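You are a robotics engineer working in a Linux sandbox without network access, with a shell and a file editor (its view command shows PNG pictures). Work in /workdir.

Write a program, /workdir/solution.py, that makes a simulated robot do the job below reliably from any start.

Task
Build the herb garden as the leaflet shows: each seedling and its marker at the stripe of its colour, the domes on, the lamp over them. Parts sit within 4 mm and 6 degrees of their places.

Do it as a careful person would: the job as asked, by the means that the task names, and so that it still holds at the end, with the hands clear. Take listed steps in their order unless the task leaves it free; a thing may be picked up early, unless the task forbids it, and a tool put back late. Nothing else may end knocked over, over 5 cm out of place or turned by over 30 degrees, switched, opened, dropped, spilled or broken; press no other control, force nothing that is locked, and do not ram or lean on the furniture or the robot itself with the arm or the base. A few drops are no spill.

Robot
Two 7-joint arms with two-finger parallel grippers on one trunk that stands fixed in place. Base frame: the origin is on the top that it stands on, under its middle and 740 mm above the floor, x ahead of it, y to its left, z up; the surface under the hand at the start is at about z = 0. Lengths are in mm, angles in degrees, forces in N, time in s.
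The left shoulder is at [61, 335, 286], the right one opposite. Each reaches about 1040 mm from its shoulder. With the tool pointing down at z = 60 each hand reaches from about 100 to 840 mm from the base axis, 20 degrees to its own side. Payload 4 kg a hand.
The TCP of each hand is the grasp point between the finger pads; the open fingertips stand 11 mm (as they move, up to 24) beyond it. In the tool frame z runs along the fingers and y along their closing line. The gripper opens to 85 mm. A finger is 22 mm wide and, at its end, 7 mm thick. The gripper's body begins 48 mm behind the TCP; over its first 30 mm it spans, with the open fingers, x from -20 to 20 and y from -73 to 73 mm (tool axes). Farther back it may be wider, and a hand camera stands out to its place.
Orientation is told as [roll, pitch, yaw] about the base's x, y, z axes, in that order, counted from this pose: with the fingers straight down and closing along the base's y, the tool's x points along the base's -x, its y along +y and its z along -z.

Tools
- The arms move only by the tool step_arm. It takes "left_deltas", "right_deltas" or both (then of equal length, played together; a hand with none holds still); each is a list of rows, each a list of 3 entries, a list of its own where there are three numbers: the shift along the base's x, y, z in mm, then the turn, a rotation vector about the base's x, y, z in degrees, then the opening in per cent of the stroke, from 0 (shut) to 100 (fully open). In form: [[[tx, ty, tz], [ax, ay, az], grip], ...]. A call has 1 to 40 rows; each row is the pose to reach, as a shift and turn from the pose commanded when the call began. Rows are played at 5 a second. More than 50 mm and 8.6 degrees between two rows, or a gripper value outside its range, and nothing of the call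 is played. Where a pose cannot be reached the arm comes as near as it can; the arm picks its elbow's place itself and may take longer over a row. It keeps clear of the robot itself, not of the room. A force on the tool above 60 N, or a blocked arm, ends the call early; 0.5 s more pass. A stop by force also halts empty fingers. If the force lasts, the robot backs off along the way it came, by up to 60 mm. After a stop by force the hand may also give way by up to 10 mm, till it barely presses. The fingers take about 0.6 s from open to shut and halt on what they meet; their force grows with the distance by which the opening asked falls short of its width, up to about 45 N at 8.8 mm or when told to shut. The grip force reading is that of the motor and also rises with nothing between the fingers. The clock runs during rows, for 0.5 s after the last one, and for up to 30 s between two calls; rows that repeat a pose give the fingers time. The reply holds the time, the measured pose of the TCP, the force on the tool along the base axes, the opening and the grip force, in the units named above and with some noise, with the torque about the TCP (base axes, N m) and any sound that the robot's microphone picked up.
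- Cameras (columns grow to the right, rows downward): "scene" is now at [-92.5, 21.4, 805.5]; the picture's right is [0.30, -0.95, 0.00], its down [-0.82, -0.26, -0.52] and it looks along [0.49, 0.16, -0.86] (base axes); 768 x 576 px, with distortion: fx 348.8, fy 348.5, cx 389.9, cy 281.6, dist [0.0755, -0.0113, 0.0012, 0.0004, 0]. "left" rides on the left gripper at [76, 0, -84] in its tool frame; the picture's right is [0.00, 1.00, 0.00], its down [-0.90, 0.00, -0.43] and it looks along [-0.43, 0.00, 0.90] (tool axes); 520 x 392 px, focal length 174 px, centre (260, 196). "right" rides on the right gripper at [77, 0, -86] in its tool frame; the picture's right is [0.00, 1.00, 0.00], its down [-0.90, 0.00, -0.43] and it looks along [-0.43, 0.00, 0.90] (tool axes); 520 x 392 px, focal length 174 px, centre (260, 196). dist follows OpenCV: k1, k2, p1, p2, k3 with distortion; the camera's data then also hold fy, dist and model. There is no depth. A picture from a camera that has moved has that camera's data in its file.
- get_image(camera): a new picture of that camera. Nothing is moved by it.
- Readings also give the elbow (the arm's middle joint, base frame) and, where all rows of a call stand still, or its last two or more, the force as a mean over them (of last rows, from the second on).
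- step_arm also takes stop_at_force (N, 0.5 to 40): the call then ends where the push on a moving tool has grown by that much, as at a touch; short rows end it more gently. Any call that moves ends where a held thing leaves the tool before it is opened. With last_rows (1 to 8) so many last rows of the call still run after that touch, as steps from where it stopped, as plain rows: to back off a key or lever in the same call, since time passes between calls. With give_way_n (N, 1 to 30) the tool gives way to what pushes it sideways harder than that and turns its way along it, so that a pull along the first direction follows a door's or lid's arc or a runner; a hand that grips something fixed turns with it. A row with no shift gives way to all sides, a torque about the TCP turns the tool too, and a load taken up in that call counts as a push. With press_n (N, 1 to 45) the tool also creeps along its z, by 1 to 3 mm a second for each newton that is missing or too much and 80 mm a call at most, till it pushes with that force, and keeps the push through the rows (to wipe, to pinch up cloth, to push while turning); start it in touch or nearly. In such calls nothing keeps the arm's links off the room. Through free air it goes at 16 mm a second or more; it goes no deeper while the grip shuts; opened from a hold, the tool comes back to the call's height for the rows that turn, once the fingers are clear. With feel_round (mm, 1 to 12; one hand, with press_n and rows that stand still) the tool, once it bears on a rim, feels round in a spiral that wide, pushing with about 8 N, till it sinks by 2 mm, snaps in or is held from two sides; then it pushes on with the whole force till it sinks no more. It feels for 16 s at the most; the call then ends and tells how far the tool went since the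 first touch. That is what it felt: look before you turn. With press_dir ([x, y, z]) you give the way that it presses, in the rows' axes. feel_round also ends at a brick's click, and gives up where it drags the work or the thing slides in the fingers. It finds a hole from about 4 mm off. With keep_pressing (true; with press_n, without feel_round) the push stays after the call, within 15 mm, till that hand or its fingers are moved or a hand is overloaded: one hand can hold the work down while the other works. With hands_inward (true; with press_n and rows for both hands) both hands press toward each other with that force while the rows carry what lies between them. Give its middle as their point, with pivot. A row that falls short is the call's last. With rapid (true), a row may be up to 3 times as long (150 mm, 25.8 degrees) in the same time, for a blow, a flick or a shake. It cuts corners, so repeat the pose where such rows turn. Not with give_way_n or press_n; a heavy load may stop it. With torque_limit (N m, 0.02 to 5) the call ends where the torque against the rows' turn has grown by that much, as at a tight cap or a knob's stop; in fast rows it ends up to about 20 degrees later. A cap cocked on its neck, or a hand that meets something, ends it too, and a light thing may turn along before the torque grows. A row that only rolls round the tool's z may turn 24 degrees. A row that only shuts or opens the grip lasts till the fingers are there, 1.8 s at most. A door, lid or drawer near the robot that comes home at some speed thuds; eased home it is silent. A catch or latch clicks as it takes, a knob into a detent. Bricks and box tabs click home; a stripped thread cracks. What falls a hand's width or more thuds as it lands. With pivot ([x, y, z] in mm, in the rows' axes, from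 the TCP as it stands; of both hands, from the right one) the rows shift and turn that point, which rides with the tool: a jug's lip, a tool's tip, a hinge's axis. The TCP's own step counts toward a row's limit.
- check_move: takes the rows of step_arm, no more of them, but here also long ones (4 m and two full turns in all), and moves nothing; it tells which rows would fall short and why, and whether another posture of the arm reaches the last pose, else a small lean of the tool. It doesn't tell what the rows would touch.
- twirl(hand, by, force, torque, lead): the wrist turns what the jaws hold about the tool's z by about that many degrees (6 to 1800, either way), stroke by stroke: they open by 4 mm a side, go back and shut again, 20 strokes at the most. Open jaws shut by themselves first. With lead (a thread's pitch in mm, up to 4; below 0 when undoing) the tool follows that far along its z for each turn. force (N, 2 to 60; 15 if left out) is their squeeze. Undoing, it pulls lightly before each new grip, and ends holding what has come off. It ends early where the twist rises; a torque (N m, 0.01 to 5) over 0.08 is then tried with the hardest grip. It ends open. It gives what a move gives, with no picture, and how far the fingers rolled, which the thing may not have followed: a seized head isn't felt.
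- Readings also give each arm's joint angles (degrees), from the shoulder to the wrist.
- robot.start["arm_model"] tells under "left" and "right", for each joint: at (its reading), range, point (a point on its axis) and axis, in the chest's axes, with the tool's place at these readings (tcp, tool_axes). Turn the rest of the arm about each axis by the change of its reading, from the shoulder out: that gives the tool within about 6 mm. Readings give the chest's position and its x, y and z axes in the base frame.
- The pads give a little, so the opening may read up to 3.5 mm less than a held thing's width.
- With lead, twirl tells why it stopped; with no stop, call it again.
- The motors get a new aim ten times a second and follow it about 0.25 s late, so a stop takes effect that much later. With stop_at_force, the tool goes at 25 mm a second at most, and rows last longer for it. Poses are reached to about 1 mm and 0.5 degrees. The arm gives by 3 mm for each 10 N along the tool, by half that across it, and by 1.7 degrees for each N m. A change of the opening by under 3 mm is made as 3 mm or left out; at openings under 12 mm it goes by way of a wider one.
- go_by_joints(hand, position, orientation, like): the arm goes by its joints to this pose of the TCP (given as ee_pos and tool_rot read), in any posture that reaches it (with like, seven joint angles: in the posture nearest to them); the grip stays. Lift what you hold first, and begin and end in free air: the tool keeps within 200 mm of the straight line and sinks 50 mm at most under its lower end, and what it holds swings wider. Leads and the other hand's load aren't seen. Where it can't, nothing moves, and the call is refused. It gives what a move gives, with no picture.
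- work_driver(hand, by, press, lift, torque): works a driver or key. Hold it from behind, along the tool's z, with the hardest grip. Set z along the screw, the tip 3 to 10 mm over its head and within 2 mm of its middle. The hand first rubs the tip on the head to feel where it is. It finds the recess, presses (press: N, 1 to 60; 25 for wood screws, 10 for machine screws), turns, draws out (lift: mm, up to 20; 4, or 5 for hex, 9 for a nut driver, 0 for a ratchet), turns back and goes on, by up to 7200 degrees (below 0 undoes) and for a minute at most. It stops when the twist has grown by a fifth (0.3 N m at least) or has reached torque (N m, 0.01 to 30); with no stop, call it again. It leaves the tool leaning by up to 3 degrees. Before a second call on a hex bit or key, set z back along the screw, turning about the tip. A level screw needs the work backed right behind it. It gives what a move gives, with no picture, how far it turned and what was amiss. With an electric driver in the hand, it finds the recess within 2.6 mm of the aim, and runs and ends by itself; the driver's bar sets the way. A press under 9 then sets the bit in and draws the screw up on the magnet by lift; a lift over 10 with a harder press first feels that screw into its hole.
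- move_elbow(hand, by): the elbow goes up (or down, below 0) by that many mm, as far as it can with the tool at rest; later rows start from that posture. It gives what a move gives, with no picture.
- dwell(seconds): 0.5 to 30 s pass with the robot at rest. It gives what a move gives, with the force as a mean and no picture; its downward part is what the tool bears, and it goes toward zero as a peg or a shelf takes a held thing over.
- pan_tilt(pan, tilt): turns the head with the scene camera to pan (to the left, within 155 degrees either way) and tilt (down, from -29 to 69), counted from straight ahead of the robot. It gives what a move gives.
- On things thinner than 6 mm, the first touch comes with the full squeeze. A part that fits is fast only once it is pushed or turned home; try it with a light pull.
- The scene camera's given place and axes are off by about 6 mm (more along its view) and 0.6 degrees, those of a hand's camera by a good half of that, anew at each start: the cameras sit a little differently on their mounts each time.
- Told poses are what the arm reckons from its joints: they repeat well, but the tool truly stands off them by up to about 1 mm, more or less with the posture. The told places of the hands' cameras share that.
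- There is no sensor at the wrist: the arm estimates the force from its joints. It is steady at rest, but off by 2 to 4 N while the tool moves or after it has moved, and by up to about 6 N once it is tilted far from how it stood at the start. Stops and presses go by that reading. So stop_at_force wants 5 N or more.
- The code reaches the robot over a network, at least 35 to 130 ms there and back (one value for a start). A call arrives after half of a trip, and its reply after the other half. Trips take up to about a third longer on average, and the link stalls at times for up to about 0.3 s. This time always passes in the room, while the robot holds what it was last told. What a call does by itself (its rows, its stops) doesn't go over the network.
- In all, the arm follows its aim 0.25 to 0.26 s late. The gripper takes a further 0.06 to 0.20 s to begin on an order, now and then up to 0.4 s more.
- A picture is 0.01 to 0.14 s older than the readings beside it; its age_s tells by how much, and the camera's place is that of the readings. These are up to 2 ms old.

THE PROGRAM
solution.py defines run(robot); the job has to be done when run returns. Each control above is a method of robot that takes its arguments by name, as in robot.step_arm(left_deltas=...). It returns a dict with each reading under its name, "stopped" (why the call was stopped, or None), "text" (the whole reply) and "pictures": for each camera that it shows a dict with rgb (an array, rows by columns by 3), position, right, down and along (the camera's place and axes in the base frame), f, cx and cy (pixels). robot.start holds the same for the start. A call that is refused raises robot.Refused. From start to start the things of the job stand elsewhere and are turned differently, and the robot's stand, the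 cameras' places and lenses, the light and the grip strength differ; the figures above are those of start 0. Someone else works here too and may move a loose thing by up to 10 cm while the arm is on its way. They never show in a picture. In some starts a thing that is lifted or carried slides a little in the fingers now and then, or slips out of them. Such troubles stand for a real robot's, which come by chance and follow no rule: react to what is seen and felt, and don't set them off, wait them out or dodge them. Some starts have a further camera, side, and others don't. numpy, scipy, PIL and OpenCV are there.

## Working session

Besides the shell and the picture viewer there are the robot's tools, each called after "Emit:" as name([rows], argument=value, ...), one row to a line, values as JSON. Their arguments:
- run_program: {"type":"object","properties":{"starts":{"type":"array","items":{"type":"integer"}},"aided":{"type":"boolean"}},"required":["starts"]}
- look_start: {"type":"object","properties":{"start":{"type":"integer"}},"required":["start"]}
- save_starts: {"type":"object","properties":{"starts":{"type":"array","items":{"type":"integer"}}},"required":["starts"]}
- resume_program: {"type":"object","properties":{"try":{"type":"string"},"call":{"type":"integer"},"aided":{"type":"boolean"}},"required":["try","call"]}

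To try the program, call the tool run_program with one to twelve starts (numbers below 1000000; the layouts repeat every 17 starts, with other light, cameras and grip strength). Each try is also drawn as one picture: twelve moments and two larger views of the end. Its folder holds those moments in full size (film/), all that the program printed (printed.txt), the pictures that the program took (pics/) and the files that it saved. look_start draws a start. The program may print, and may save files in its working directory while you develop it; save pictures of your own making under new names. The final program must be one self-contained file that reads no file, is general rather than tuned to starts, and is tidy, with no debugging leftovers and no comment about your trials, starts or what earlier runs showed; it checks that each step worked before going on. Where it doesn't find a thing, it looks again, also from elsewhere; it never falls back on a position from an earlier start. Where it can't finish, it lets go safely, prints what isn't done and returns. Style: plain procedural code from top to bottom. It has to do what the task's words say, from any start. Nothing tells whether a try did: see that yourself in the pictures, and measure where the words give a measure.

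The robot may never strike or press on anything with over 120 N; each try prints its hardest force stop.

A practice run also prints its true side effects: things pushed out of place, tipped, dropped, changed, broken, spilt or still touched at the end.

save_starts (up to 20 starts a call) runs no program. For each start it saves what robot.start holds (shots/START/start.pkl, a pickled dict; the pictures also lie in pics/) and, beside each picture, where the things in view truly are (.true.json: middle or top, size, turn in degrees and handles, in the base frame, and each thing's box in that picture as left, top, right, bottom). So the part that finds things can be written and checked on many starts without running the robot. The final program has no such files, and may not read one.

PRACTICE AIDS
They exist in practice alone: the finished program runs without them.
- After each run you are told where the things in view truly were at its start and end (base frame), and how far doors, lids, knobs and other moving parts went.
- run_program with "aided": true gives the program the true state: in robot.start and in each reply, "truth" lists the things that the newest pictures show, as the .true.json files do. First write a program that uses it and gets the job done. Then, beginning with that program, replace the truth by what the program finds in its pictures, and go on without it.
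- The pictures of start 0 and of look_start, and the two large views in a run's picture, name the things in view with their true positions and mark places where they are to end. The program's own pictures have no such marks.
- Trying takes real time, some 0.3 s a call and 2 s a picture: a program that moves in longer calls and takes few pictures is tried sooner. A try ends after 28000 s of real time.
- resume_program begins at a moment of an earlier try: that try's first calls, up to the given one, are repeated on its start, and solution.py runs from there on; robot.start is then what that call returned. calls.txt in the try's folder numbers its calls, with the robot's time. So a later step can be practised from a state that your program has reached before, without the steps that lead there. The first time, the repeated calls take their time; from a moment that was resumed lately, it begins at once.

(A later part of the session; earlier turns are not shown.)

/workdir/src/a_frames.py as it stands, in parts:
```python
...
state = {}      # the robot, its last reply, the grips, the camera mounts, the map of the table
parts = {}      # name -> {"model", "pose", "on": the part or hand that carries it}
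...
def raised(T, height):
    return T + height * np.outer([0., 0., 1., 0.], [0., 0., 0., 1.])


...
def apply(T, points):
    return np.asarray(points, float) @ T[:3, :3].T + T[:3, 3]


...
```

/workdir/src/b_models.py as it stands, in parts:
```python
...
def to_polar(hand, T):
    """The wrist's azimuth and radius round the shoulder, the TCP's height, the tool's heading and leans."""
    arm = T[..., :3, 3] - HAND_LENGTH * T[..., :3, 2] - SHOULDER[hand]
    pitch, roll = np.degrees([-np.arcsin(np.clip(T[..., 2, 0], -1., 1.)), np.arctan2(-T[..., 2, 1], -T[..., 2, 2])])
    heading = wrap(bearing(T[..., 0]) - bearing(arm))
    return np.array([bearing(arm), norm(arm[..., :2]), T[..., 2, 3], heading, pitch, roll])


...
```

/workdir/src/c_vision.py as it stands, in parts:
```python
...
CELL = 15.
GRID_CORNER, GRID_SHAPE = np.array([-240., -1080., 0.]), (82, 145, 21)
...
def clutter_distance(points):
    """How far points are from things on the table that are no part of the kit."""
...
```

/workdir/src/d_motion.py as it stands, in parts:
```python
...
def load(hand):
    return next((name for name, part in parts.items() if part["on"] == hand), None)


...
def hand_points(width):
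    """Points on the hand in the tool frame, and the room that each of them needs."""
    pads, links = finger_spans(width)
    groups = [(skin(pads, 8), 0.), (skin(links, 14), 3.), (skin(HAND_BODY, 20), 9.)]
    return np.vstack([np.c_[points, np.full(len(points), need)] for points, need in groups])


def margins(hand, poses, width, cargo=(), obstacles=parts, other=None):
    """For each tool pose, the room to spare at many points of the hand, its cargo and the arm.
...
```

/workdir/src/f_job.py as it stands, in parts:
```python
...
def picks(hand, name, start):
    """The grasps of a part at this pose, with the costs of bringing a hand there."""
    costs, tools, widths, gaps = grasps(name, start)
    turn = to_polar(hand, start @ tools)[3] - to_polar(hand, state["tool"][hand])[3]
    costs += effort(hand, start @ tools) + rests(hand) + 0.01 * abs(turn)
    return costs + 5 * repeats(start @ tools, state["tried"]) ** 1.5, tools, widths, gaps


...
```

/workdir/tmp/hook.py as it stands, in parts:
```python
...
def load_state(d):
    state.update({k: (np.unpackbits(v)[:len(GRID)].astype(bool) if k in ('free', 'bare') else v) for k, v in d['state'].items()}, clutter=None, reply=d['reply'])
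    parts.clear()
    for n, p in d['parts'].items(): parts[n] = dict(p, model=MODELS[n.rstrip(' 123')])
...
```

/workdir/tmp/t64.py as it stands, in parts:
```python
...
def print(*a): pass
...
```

```bash
cd /workdir && cat tmp/show.py; cat tmp/dev.py; sed -n '/^def fit/,/^def [a-z_]*(/p' src/c_vision.py
```

```text
exec(open('/workdir/tmp/dev.py').read())
# show.py run scale x0 y0 x1 y1 n n n ...  (n with suffix r = raw)
run=sys.argv[1]; sc=float(sys.argv[2]); x0,y0,x1,y1=[int(int(a)*sc) for a in sys.argv[3:7]]
ims=[]
for a in sys.argv[7:]:
    v=load_view(run,int(a.rstrip('r'))); im=overlay(v,sc,[] if a.endswith('r') else None)[y0:y1,x0:x1].copy()
    cv2.putText(im,a,(5,20),0,.7,(0,255,255),2); ims.append(im)
mont(ims,'tmp/a.png',max(1,min(len(ims),1700//(x1-x0))))
import sys,glob,pickle,time; sys.path[:0]=['/workdir','/workdir/tmp']
exec(''.join(open(f).read() for f in sorted(glob.glob('/workdir/src/*.py'))))
exec(open('/workdir/tmp/hook.py').read()); RESUME=None; del print
from truth import *
from mont import mont
def overlay(view,sc=1.7,names=None):
    im=cv2.resize(view['image'][:,:,::-1].astype(np.uint8),None,fx=sc,fy=sc,interpolation=cv2.INTER_CUBIC)
    for n in (parts if names is None else names):
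        p=parts[n]; P,_=visible_edges(view,p['model'],p['pose'],all_but(n))
        for u in project(view,apply(p['pose'],P)): cv2.circle(im,(int((u[0]+.5)*sc),int((u[1]+.5)*sc)),0 if sc<2.5 else 1,(0,255,0),-1)
    return im
def load_view(run,n):
    d=pickle.load(open(f'{run}/v_{n:04d}.pkl','rb')); load_state(d); LOG['truth']=d['truth']
    return make_view(d['hand'],d['pic'],width_of(d['hand']))
def fit(views, model, start, spread, others=(), frame=None):
    """The pose that lays a model on the pictures' edges.

    spread: how far the start pose may be off, as three shifts and three turns in the axes of frame.
    The result's support is the share of the visible edge points that found an edge.
    """
    F = pose(*start[:3, 3]) if frame is None else frame
    spread, T, step = np.array(spread, float), start, np.zeros(6)
    edges = probe_all(views, model, T, others, 12)
    if edges:
        step = best_jump(edges, jacobian(edges, F), spread)
    for reach in (2.5, 1.5, 1.5, 1.):
        T = F @ twist(step) @ inverse(F) @ start
        edges = probe_all(views, model, T, others, 3)
        if edges is None:
            return dict(pose=start, support=0., count=0)
        J = jacobian(edges, F @ twist(np.r_[step[:3], 0., 0., 0.]))
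        offsets, found = nearest_edges(edges, reach)
        change = np.zeros(6)
        for _ in range(4):
            misses = offsets - J @ change
            weights = edges["weights"] * found / (1 + (misses / (0.35 * reach)) ** 2) / 0.6 ** 2
            H = (J.T * weights) @ J + np.diag(spread ** -2.)
            change = np.linalg.solve(H, (J.T * weights) @ offsets - step / spread ** 2)
        step = step + change
    support = np.average(found * (abs(misses) < 0.7), weights=edges["weights"])
    return dict(pose=F @ twist(step) @ inverse(F) @ start, support=support, count=edges["weights"].sum(),
                points=edges["points"], normals=edges["normals"], slopes=edges["slopes"], weights=weights,
                pixels=edges["pixels"] + edges["normals"] * offsets[:, None])


def colour_share(view, model, T, others=()):
```

```bash
cd /workdir && python3 tmp/show.py runs/035_start262 1.6 0 0 520 392 431 433 431r 433r
```

```text
(no output)
```

View /workdir/tmp/a.png

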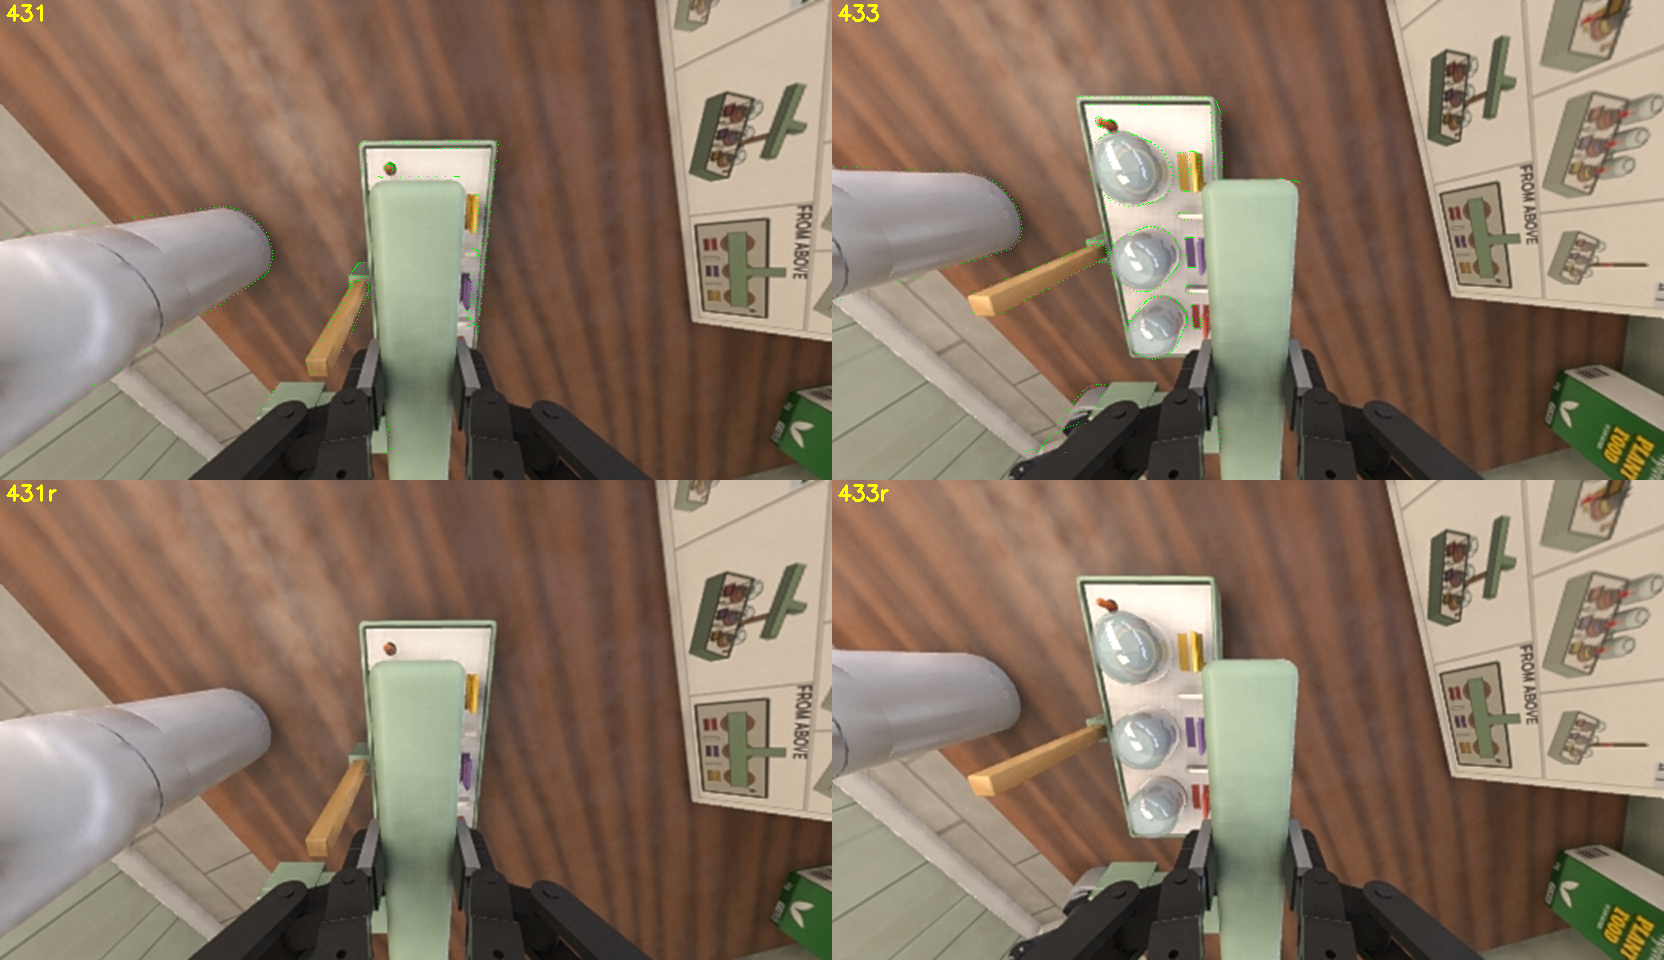

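```bash
cd /workdir && sed -n '/== pot 3/,$p' runs/035_start269/log.txt | cut -c1-150 | head -50; python3 tmp/show.py runs/035_start269 1.6 0 0 520 392 156 165 ; cat tmp/t70.py
```

```text
== pot 3 call 149 t 276 wall 686
    grasp pot 3 c7 right [-7, 521, 66, 135, 15, 0] at [-1, 2, 66] w47+16 0.2s
  #150 step l t278 n9 [371.4, -33.9, 339.6] [0.1, -0.3, 162.6] F[0.4, -0.1, -0.6] w57.6 f0.1 q[64, 24, 24, 72, -10, 87, -24] 
  #151 step l t281 n8 [436.2, 248.7, 340.3] [0.2, -0.1, 153.6] F[-0.5, 1.5, -0.2] w57.6 f0.0 q[36, 11, 30, 90, -6, 81, 21] 
  #152 step l t283 n8 [322.1, 452.4, 339.8] [-0.3, 0.2, 145.0] F[-1.3, -0.2, -1.4] w57.6 f0.0 q[18, -5, 40, 104, 3, 79, 56] 
  #153 step r t285 n8 [401.6, -561.5, 339.8] [-0.1, -7.4, -111.1] F[-1.0, 0.5, 2.2] w63.6 f0.2 q[1, 14, 39, 87, -2, 80, 106] 
  #154 step r t287 n7 [597.4, -482.5, 339.4] [-0.2, -14.1, -59.7] F[-1.1, -0.5, 1.7] w63.6 f0.1 q[4, 28, 25, 67, -2, 77, 138] 
  #155 step r t289 n7 [626.0, -460.8, 125.7] [0.3, -15.1, -52.4] F[0.6, -1.0, 1.6] w63.6 f0.1 q[5, 40, 21, 88, -5, 43, 141] 
  #156 picture right
    rec pot 3 sp0.8 m0.29 s0.24 n174 d[2.1, -0.6, 0.3, 0.0, 0.0, -0.0]
    rec pot 3 sp3.0 m0.88 s0.88 n179 d[10.5, -7.6, 0.7, 0.0, 0.0, -0.0]
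    rec pot 3 sp0.8 m0.88 s0.88 n179 d[0.1, -0.2, 0.4, 0.0, 0.0, 0.0]
    rec pot 3 sp3.0 m0.87 s0.87 n179 d[0.1, -0.1, 0.6, 0.0, 0.0, 0.0]
pot 3: it, or something beside it, is not where it was first seen
  #157 step r t291 n6 [625.7, -460.8, 185.3] [0.3, -15.1, -52.4] F[0.3, 1.2, 0.7] w63.6 f0.0 q[5, 36, 21, 83, -4, 51, 141] 
    grasp pot 3 c11 right [-8, 533, 66, 136, 15, 0] at [-1, 2, 66] w47+16 0.5s
  #158 step r t294 n10 [636.6, -468.8, 124.0] [-0.1, -14.7, -52.3] F[-0.6, -1.0, 1.7] w63.6 f0.1 q[3, 42, 20, 84, -5, 44, 141] 
  #159 picture right
    rec pot 3 sp0.8 m0.02 s0.02 n173 d[-0.2, -0.0, -0.0, 0.0, -0.0, 0.0]
    rec pot 3 sp3.0 m0.03 s0.03 n174 d[-1.8, -0.1, -0.1, 0.0, -0.0, -0.0]
    rec pot 3 sp6.0 m0.89 s0.89 n184 d[1.2, -0.2, 0.6, -0.0, 0.0, 0.0]
    rec pot 3 sp3.0 m0.89 s0.89 n184 d[-0.2, 0.2, 0.2, -0.0, 0.0, 0.0]
    rec pot 3 sp0.8 m0.89 s0.89 n184 d[0.4, -0.3, 0.4, -0.0, 0.0, 0.0]
    rec pot 3 sp3.0 m0.89 s0.89 n184 d[0.2, -0.2, 0.6, -0.0, 0.0, 0.0]
pot 3: it, or something beside it, is not where it was first seen
  #160 step r t296 n6 [635.8, -468.3, 185.5] [0.0, -14.8, -52.3] F[0.7, -0.4, 1.5] w63.6 f0.0 q[4, 37, 22, 80, -4, 53, 142] 
pot 3: no hand can take it to its place
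  #161 step r t311 n6 [636.5, -468.6, 245.2] [0.0, -14.8, -52.3] F[0.3, 1.3, -0.1] w63.6 f0.0 q[4, 34, 21, 74, -3, 62, 142] 
  #162 step r t312 n4 [643.1, -461.6, 215.0] [0.1, -15.0, -40.2] F[0.7, 0.6, 1.2] w85.2 f0.1 q[2, 35, 18, 78, -4, 55, 154] 
  #163 picture right
  #164 step r t314 n3 [632.3, -458.9, 241.4] [0.1, -15.1, -40.1] F[0.0, -1.8, 2.4] w85.2 f0.1 q[2, 32, 18, 78, -3, 58, 154] 
  #165 picture right
pot 3: no hand can take it to its place
  #166 step r t331 n6 [632.2, -459.2, 300.6] [0.1, -15.0, -40.2] F[0.2, -1.2, 1.5] w85.2 f0.0 q[2, 30, 19, 71, -3, 67, 154] 
  #167 step r t333 n4 [643.1, -461.9, 214.7] [0.1, -15.0, -40.2] F[0.5, -1.4, 2.4] w85.2 f0.1 q[1, 35, 17, 78, -3, 55, 154] 
  #168 picture right
  #169 step r t335 n3 [626.2, -448.6, 249.6] [-0.3, -15.3, -39.6] F[0.1, 0.0, 2.2] w85.2 f0.0 q[4, 30, 19, 79, -3, 58, 153] 
  #170 picture right
pot 3: no hand can take it to its place
  #171 step r t351 n6 [625.8, -448.2, 310.0] [-0.2, -15.2, -39.6] F[0.5, 1.5, -1.2] w85.2 f0.1 q[3, 28, 19, 72, -2, 68, 153] 
  #172 step r t353 n5 [643.0, -462.2, 214.7] [0.2, -15.0, -40.2] F[-0.1, 0.4, 1.8] w85.2 f0.1 q[2, 35, 18, 79, -4, 55, 154] 
  #173 picture right
  #174 step r t355 n3 [625.9, -448.7, 250.3] [0.2, -15.1, -40.2] F[0.7, -0.2, 1.6] w85.2 f0.0 q[3, 30, 18, 79, -2, 58, 152] 
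  #175 picture right
pot 3: no hand can take it to its place
  #176 step r t372 n6 [625.4, -449.1, 310.4] [0.2, -15.0, -40.2] F[0.2, -1.0, 1.3] w85.2 f0.1 q[4, 28, 19, 71, -3, 68, 153] 
  #177 step r t374 n5 [643.4, -461.3, 213.6] [-0.4, -15.1, -39.6] F[-0.2, -0.3, 1.2] w85.2 f0.0 q[2, 35, 19, 79, -4, 55, 154] 
  #178 picture right
  #179 step r t376 n3 [625.2, -446.6, 250.4] [0.2, -15.0, -39.8] F[-0.7, -0.4, 1.4] w85.2 f0.1 q[3, 30, 18, 79, -3, 58, 153] 
  #180 picture right
exec(open('/workdir/tmp/dev.py').read())
for f in ['s_pot_3.pkl','v_0165.pkl']:
    d=pickle.load(open('runs/034_start252/'+f,'rb')); load_state(d)
    clutter_distance(np.zeros((1,3)))
    print(f, state['table'], parts['pot 3']['pose'][:3,3])
    H=(state['clutter']<0)
    i0=((np.array([480,-640])-GRID_CORNER[:2])/CELL).astype(int); i1=((np.array([760,-300])-GRID_CORNER[:2])/CELL).astype(int)
    for i in range(i1[0],i0[0],-1):
        print('%4d'%(GRID_CORNER[0]+i*CELL),' '.join('%2d'%(np.flatnonzero(H[i,j]).max()+1) if H[i,j].any() else ' .' for j in range(i1[1],i0[1],-1)))
    print(CELL,GRID_CORNER)
    start=parts['pot 3']['pose']; state['tried']=[]
    costs,tools,widths,gaps=picks('right','pot 3',start)
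    rows=[]
    for k in np.argsort(costs)[:150]:
        m=margins('right',[start@tools[k]],widths[k]+gaps[k])
        rows.append((round(costs[k]),round(crowding('right',start@tools[k],widths[k]+gaps[k],parts)),round(m.min(),1),int(m.argmin()-m.shape[1])))
    print(rows[:60])
rows=[]
for k in np.argsort(costs):
    if costs[k]>100: break
    c=crowding('right',start@tools[k],widths[k]+gaps[k],parts)
    if c<100: rows.append((round(costs[k]),round(c),to_polar('right',start@tools[k]).round().astype(int).tolist(),gaps[k], any(routes('right', state["rest"]['right'], hover(start @ tools[k]), widths[k] + gaps[k]))))
print(len(costs)); print(*rows,sep='\n')
```

View /workdir/tmp/a.png

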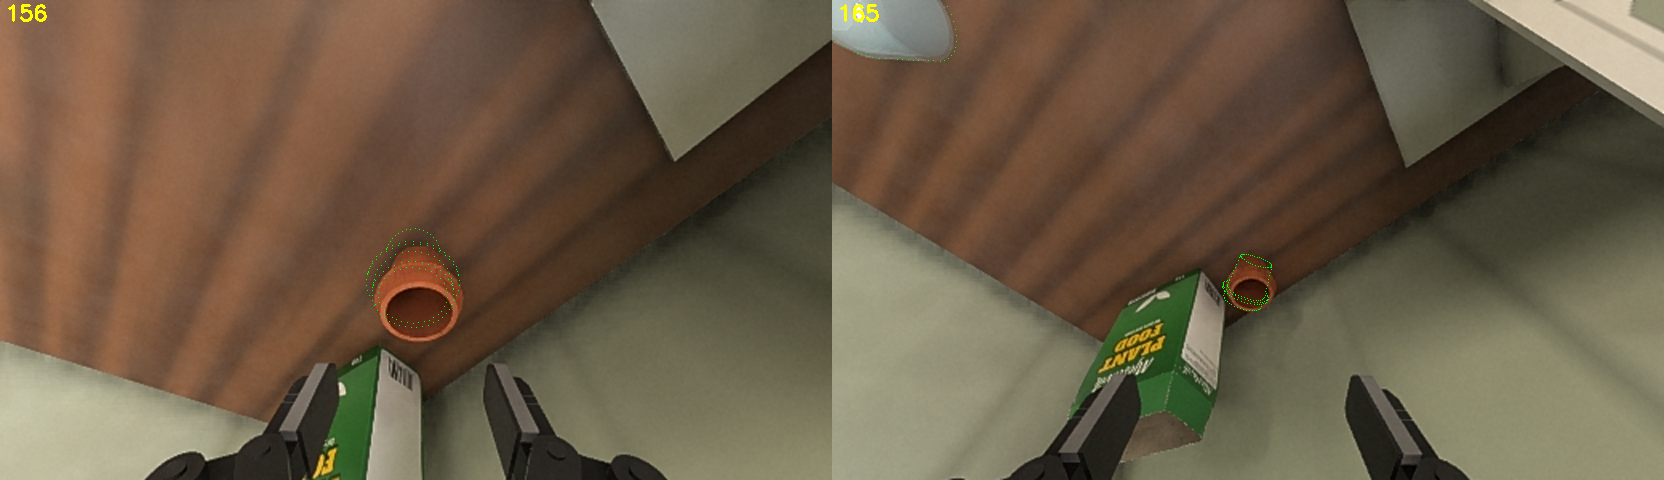

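```bash
cd /workdir && cat > tmp/t80.py <<'EOF'
exec(open('/workdir/tmp/dev.py').read())
d=pickle.load(open('runs/035_start269/v_0168.pkl','rb')); load_state(d)
clutter_distance(np.zeros((1,3)))
print(state['table'], parts['pot 3']['pose'][:3,3])
H=(state['clutter']<0)
i0=((np.array([560,-660])-GRID_CORNER[:2])/CELL).astype(int); i1=((np.array([780,-400])-GRID_CORNER[:2])/CELL).astype(int)
print('    ',' '.join('%2d'%(abs(GRID_CORNER[1]+j*CELL)//10) for j in range(i1[1],i0[1],-1)))
for i in range(min(i1[0],H.shape[0]-1),i0[0],-1):
    print('%4d'%(GRID_CORNER[0]+i*CELL),' '.join('%2d'%(np.flatnonzero(H[i,j]).max()+1) if H[i,j].any() else ' .' for j in range(i1[1],i0[1],-1)))
print(CELL,GRID_CORNER)
start=parts['pot 3']['pose']; state['tried']=[]
costs,tools,widths,gaps=picks('right','pot 3',start)
rows=[]
for k in np.argsort(costs):
    if costs[k]>130: break
    T=start@tools[k]
    m=margins('right',[T],widths[k]+gaps[k]); up=margins('right',[raised(T,h) for h in (7,35,90,150)],widths[k]+gaps[k])
    pts=apply(T,hand_points(widths[k]+gaps[k])[:,:3]); j=m.argmin()
    rows.append((round(min(m.min(),up.min()),1),round(m.min(),1),up.min(1).round(1).tolist(),round(costs[k]),to_polar('right',T).round().astype(int).tolist(),gaps[k],pts[j].round().tolist() if j<len(pts) else j-m.shape[1]))
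print(*sorted(rows,key=lambda r:-r[0])[:14],sep='\n')
EOF
python3 tmp/t80.py; sed -n '/^def off_table/,/^def /p;/^def clutter_distance/,/^def /p' src/*.py; grep -n "HAND_BODY\|def finger_spans" -A6 src/b_models.py | head -50
```

```text
[[  -0.   -1. -780.]
 [   1.   -0. -750.]
 [  -1.    0. -105.]
 [  -0.    1. -540.]] [ 701.18160377 -510.33075738    0.        ]
     40 42 43 45 46 48 49 51 52 54 55 57 58 60 61 63 64
 780  .  .  .  .  .  .  .  .  .  .  .  .  .  .  .  .  .
 765  .  .  .  .  .  .  .  .  .  .  .  .  .  .  .  .  .
 750  .  .  .  .  .  .  .  .  .  .  .  .  .  .  .  .  .
 735  .  .  .  .  .  .  .  .  .  .  .  .  .  .  .  .  .
 720  .  .  .  .  .  .  . 21 21 21 21 21 21 21 21 21 21
 705  .  .  .  .  .  .  .  . 21 21 21 21 21 21 21 21 21
 690  .  .  .  .  .  .  .  . 21 21 20 19 18 16 21 21 21
 675  .  .  .  .  .  .  .  . 21 21 21 21 20 18 17 15 21
 660  .  .  .  .  .  .  .  .  .  . 19 21 21 19 21 21 21
 645  .  .  .  .  .  .  .  .  .  .  .  .  6 21 21 21 21
 630  .  .  .  .  .  .  .  .  .  .  .  .  .  . 21 21 21
 615  .  .  .  .  .  .  .  .  .  .  .  .  .  . 21 21 21
 600  .  .  .  .  .  .  .  .  .  .  .  .  .  .  . 21 21
 585  .  .  .  .  .  .  .  .  .  .  .  .  .  .  .  . 21
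 570  .  .  .  .  .  .  .  .  .  .  .  .  .  .  .  .  .
15.0 [ -240. -1080.     0.]
(np.float64(-7.5), np.float64(-2.9), [-2.9, -3.7, -6.5, -7.5], 9, [-7, 537, 67, 139, 30, 0], np.float64(16.0), [658.0, -549.0, 97.0])
(np.float64(-7.5), np.float64(3.9), [3.4, 1.3, -0.8, -7.5], 13, [-4, 512, 66, 136, 37, 0], np.float64(16.0), [654.0, -544.0, 97.0])
(np.float64(-7.5), np.float64(-2.2), [-2.2, -3.7, -6.5, -7.5], 17, [-7, 537, 67, 139, 30, 0], np.float64(8.0), [662.0, -547.0, 96.0])
(np.float64(-7.5), np.float64(2.7), [3.5, 3.1, -0.4, -7.5], 21, [-4, 512, 66, 136, 37, 0], np.float64(8.0), [677.0, -525.0, 44.0])
(np.float64(-9.1), np.float64(-9.1), [-9.1, -9.1, -9.1, -9.1], 18, [-4, 570, 67, 121, 30, 0], np.float64(8.0), [756.0, -469.0, 118.0])
(np.float64(-10.4), np.float64(-10.4), [-10.4, -10.4, -10.4, -10.4], 10, [-4, 570, 67, 121, 30, 0], np.float64(16.0), [757.0, -468.0, 118.0])
(np.float64(-13.4), np.float64(-10.5), [-10.5, -12.7, -12.7, -13.4], 11, [-10, 515, 67, 157, 30, 0], np.float64(16.0), [665.0, -555.0, 108.0])
(np.float64(-13.4), np.float64(-10.5), [-10.5, -12.7, -12.7, -13.4], 19, [-10, 515, 67, 157, 30, 0], np.float64(8.0), [673.0, -556.0, 96.0])
(np.float64(-14.4), np.float64(-14.4), [-14.4, -14.4, -10.5, -6.4], 13, [-1, 553, 66, 118, 37, 0], np.float64(16.0), [662.0, -328.0, 154.0])
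(np.float64(-14.4), np.float64(-14.4), [-14.4, -14.4, -10.5, -5.1], 21, [-1, 553, 66, 118, 37, 0], np.float64(8.0), [662.0, -328.0, 154.0])
(np.float64(-16.5), np.float64(-16.4), [-16.5, -16.5, -16.5, -10.7], 11, [-7, 537, 67, -41, -30, 0], np.float64(16.0), [704.0, -555.0, 207.0])
(np.float64(-16.5), np.float64(-16.5), [-16.5, -16.5, -16.5, -10.4], 12, [-4, 570, 67, -59, -30, 0], np.float64(16.0), [685.0, -540.0, 198.0])
(np.float64(-16.5), np.float64(-15.9), [-15.9, -15.9, -16.5, -13.4], 12, [-10, 515, 67, -23, -30, 0], np.float64(16.0), [673.0, -550.0, 230.0])
(np.float64(-16.5), np.float64(-16.5), [-16.5, -16.5, -16.5, -16.0], 14, [-20, 511, 67, 17, -30, 0], np.float64(16.0), [664.0, -556.0, 212.0])
def off_table(points, walls=False):
    """How far points lie outside the table as far as it was seen; with walls, the robot's side is open."""
    sides = state["table"][state["table"][:, 0] > -0.5] if walls else state["table"]
    return (points[:, :2] @ sides[:, :2].T + sides[:, 2]).max(1)


def clutter_distance(points):
def clutter_distance(points):
    """How far points are from things on the table that are no part of the kit."""
    if state["clutter"] is None:
        filled = (~state["free"] & (off_table(GRID) < -CELL)).reshape(GRID_SHAPE)
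        filled[:, :, 0] = ndimage.binary_opening(filled[:, :, 0], np.ones((2, 2)))
        for z in range(1, GRID_SHAPE[2]):
            filled[:, :, z] &= ndimage.binary_dilation(filled[:, :, z - 1]) if z % 2 else filled[:, :, z - 1]
        state["clutter"] = (ndimage.distance_transform_edt(~filled) - 0.5) * CELL
    index = (points - GRID_CORNER) / CELL
    above = np.maximum(index[:, 2] - GRID_SHAPE[2] + 1, 0) * CELL
    return ndimage.map_coordinates(state["clutter"], index.T, order=1, mode="nearest") + above


# ---------------------------------------------------------------- taking stock

ROUND = ["pot", "dome", "float"] + [herb + " seedling" for herb in HERBS]
WANTED = {"tank": 1, "deck": 1, "full rack": 1, "lamp": 1, "pot": 3, "dome": 3, "float": 1}
WANTED.update({herb + " seedling": 1 for herb in HERBS})
FROM_AFAR = (5., 5., 6., 0.3, 0.3, 2.)


def share_in_sight(view, model, T, others):
164:def finger_spans(width):
165-    """The x, y and z spans in the tool frame of both pads and of the links behind them."""
166-    tip, gap = fingertip(width), width / 2
167-    pad = [((-11, 11), (gap, gap + 7.5), (tip - 38, tip)), ((-11, 11), (gap + 7, gap + 14), (tip - 45, tip - 7))]
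168-    links = [((-20, 20), (gap + 2, gap + 26), (-48, tip - 42)), ((-20, 20), (0, 58 + width * 0.18), (-95, -48))]
169-    return [[(x, (side * y[0], side * y[1]), z) for x, y, z in spans for side in (-1, 1)] for spans in (pad, links)]
170-
--
172:HAND_BODY = [((-40, 40), (-38, 38), (-140, -75)), ((-62, -30), (-20, 20), (-140, -87)),
173-             ((52, 105), (-28, 28), (-140, -82)), ((-46, 85), (-48, 48), (-190, -140))]
174-
175-
176-def skin(spans, spacing):
177-    """Points on the faces of boxes."""
178-    points = []
```

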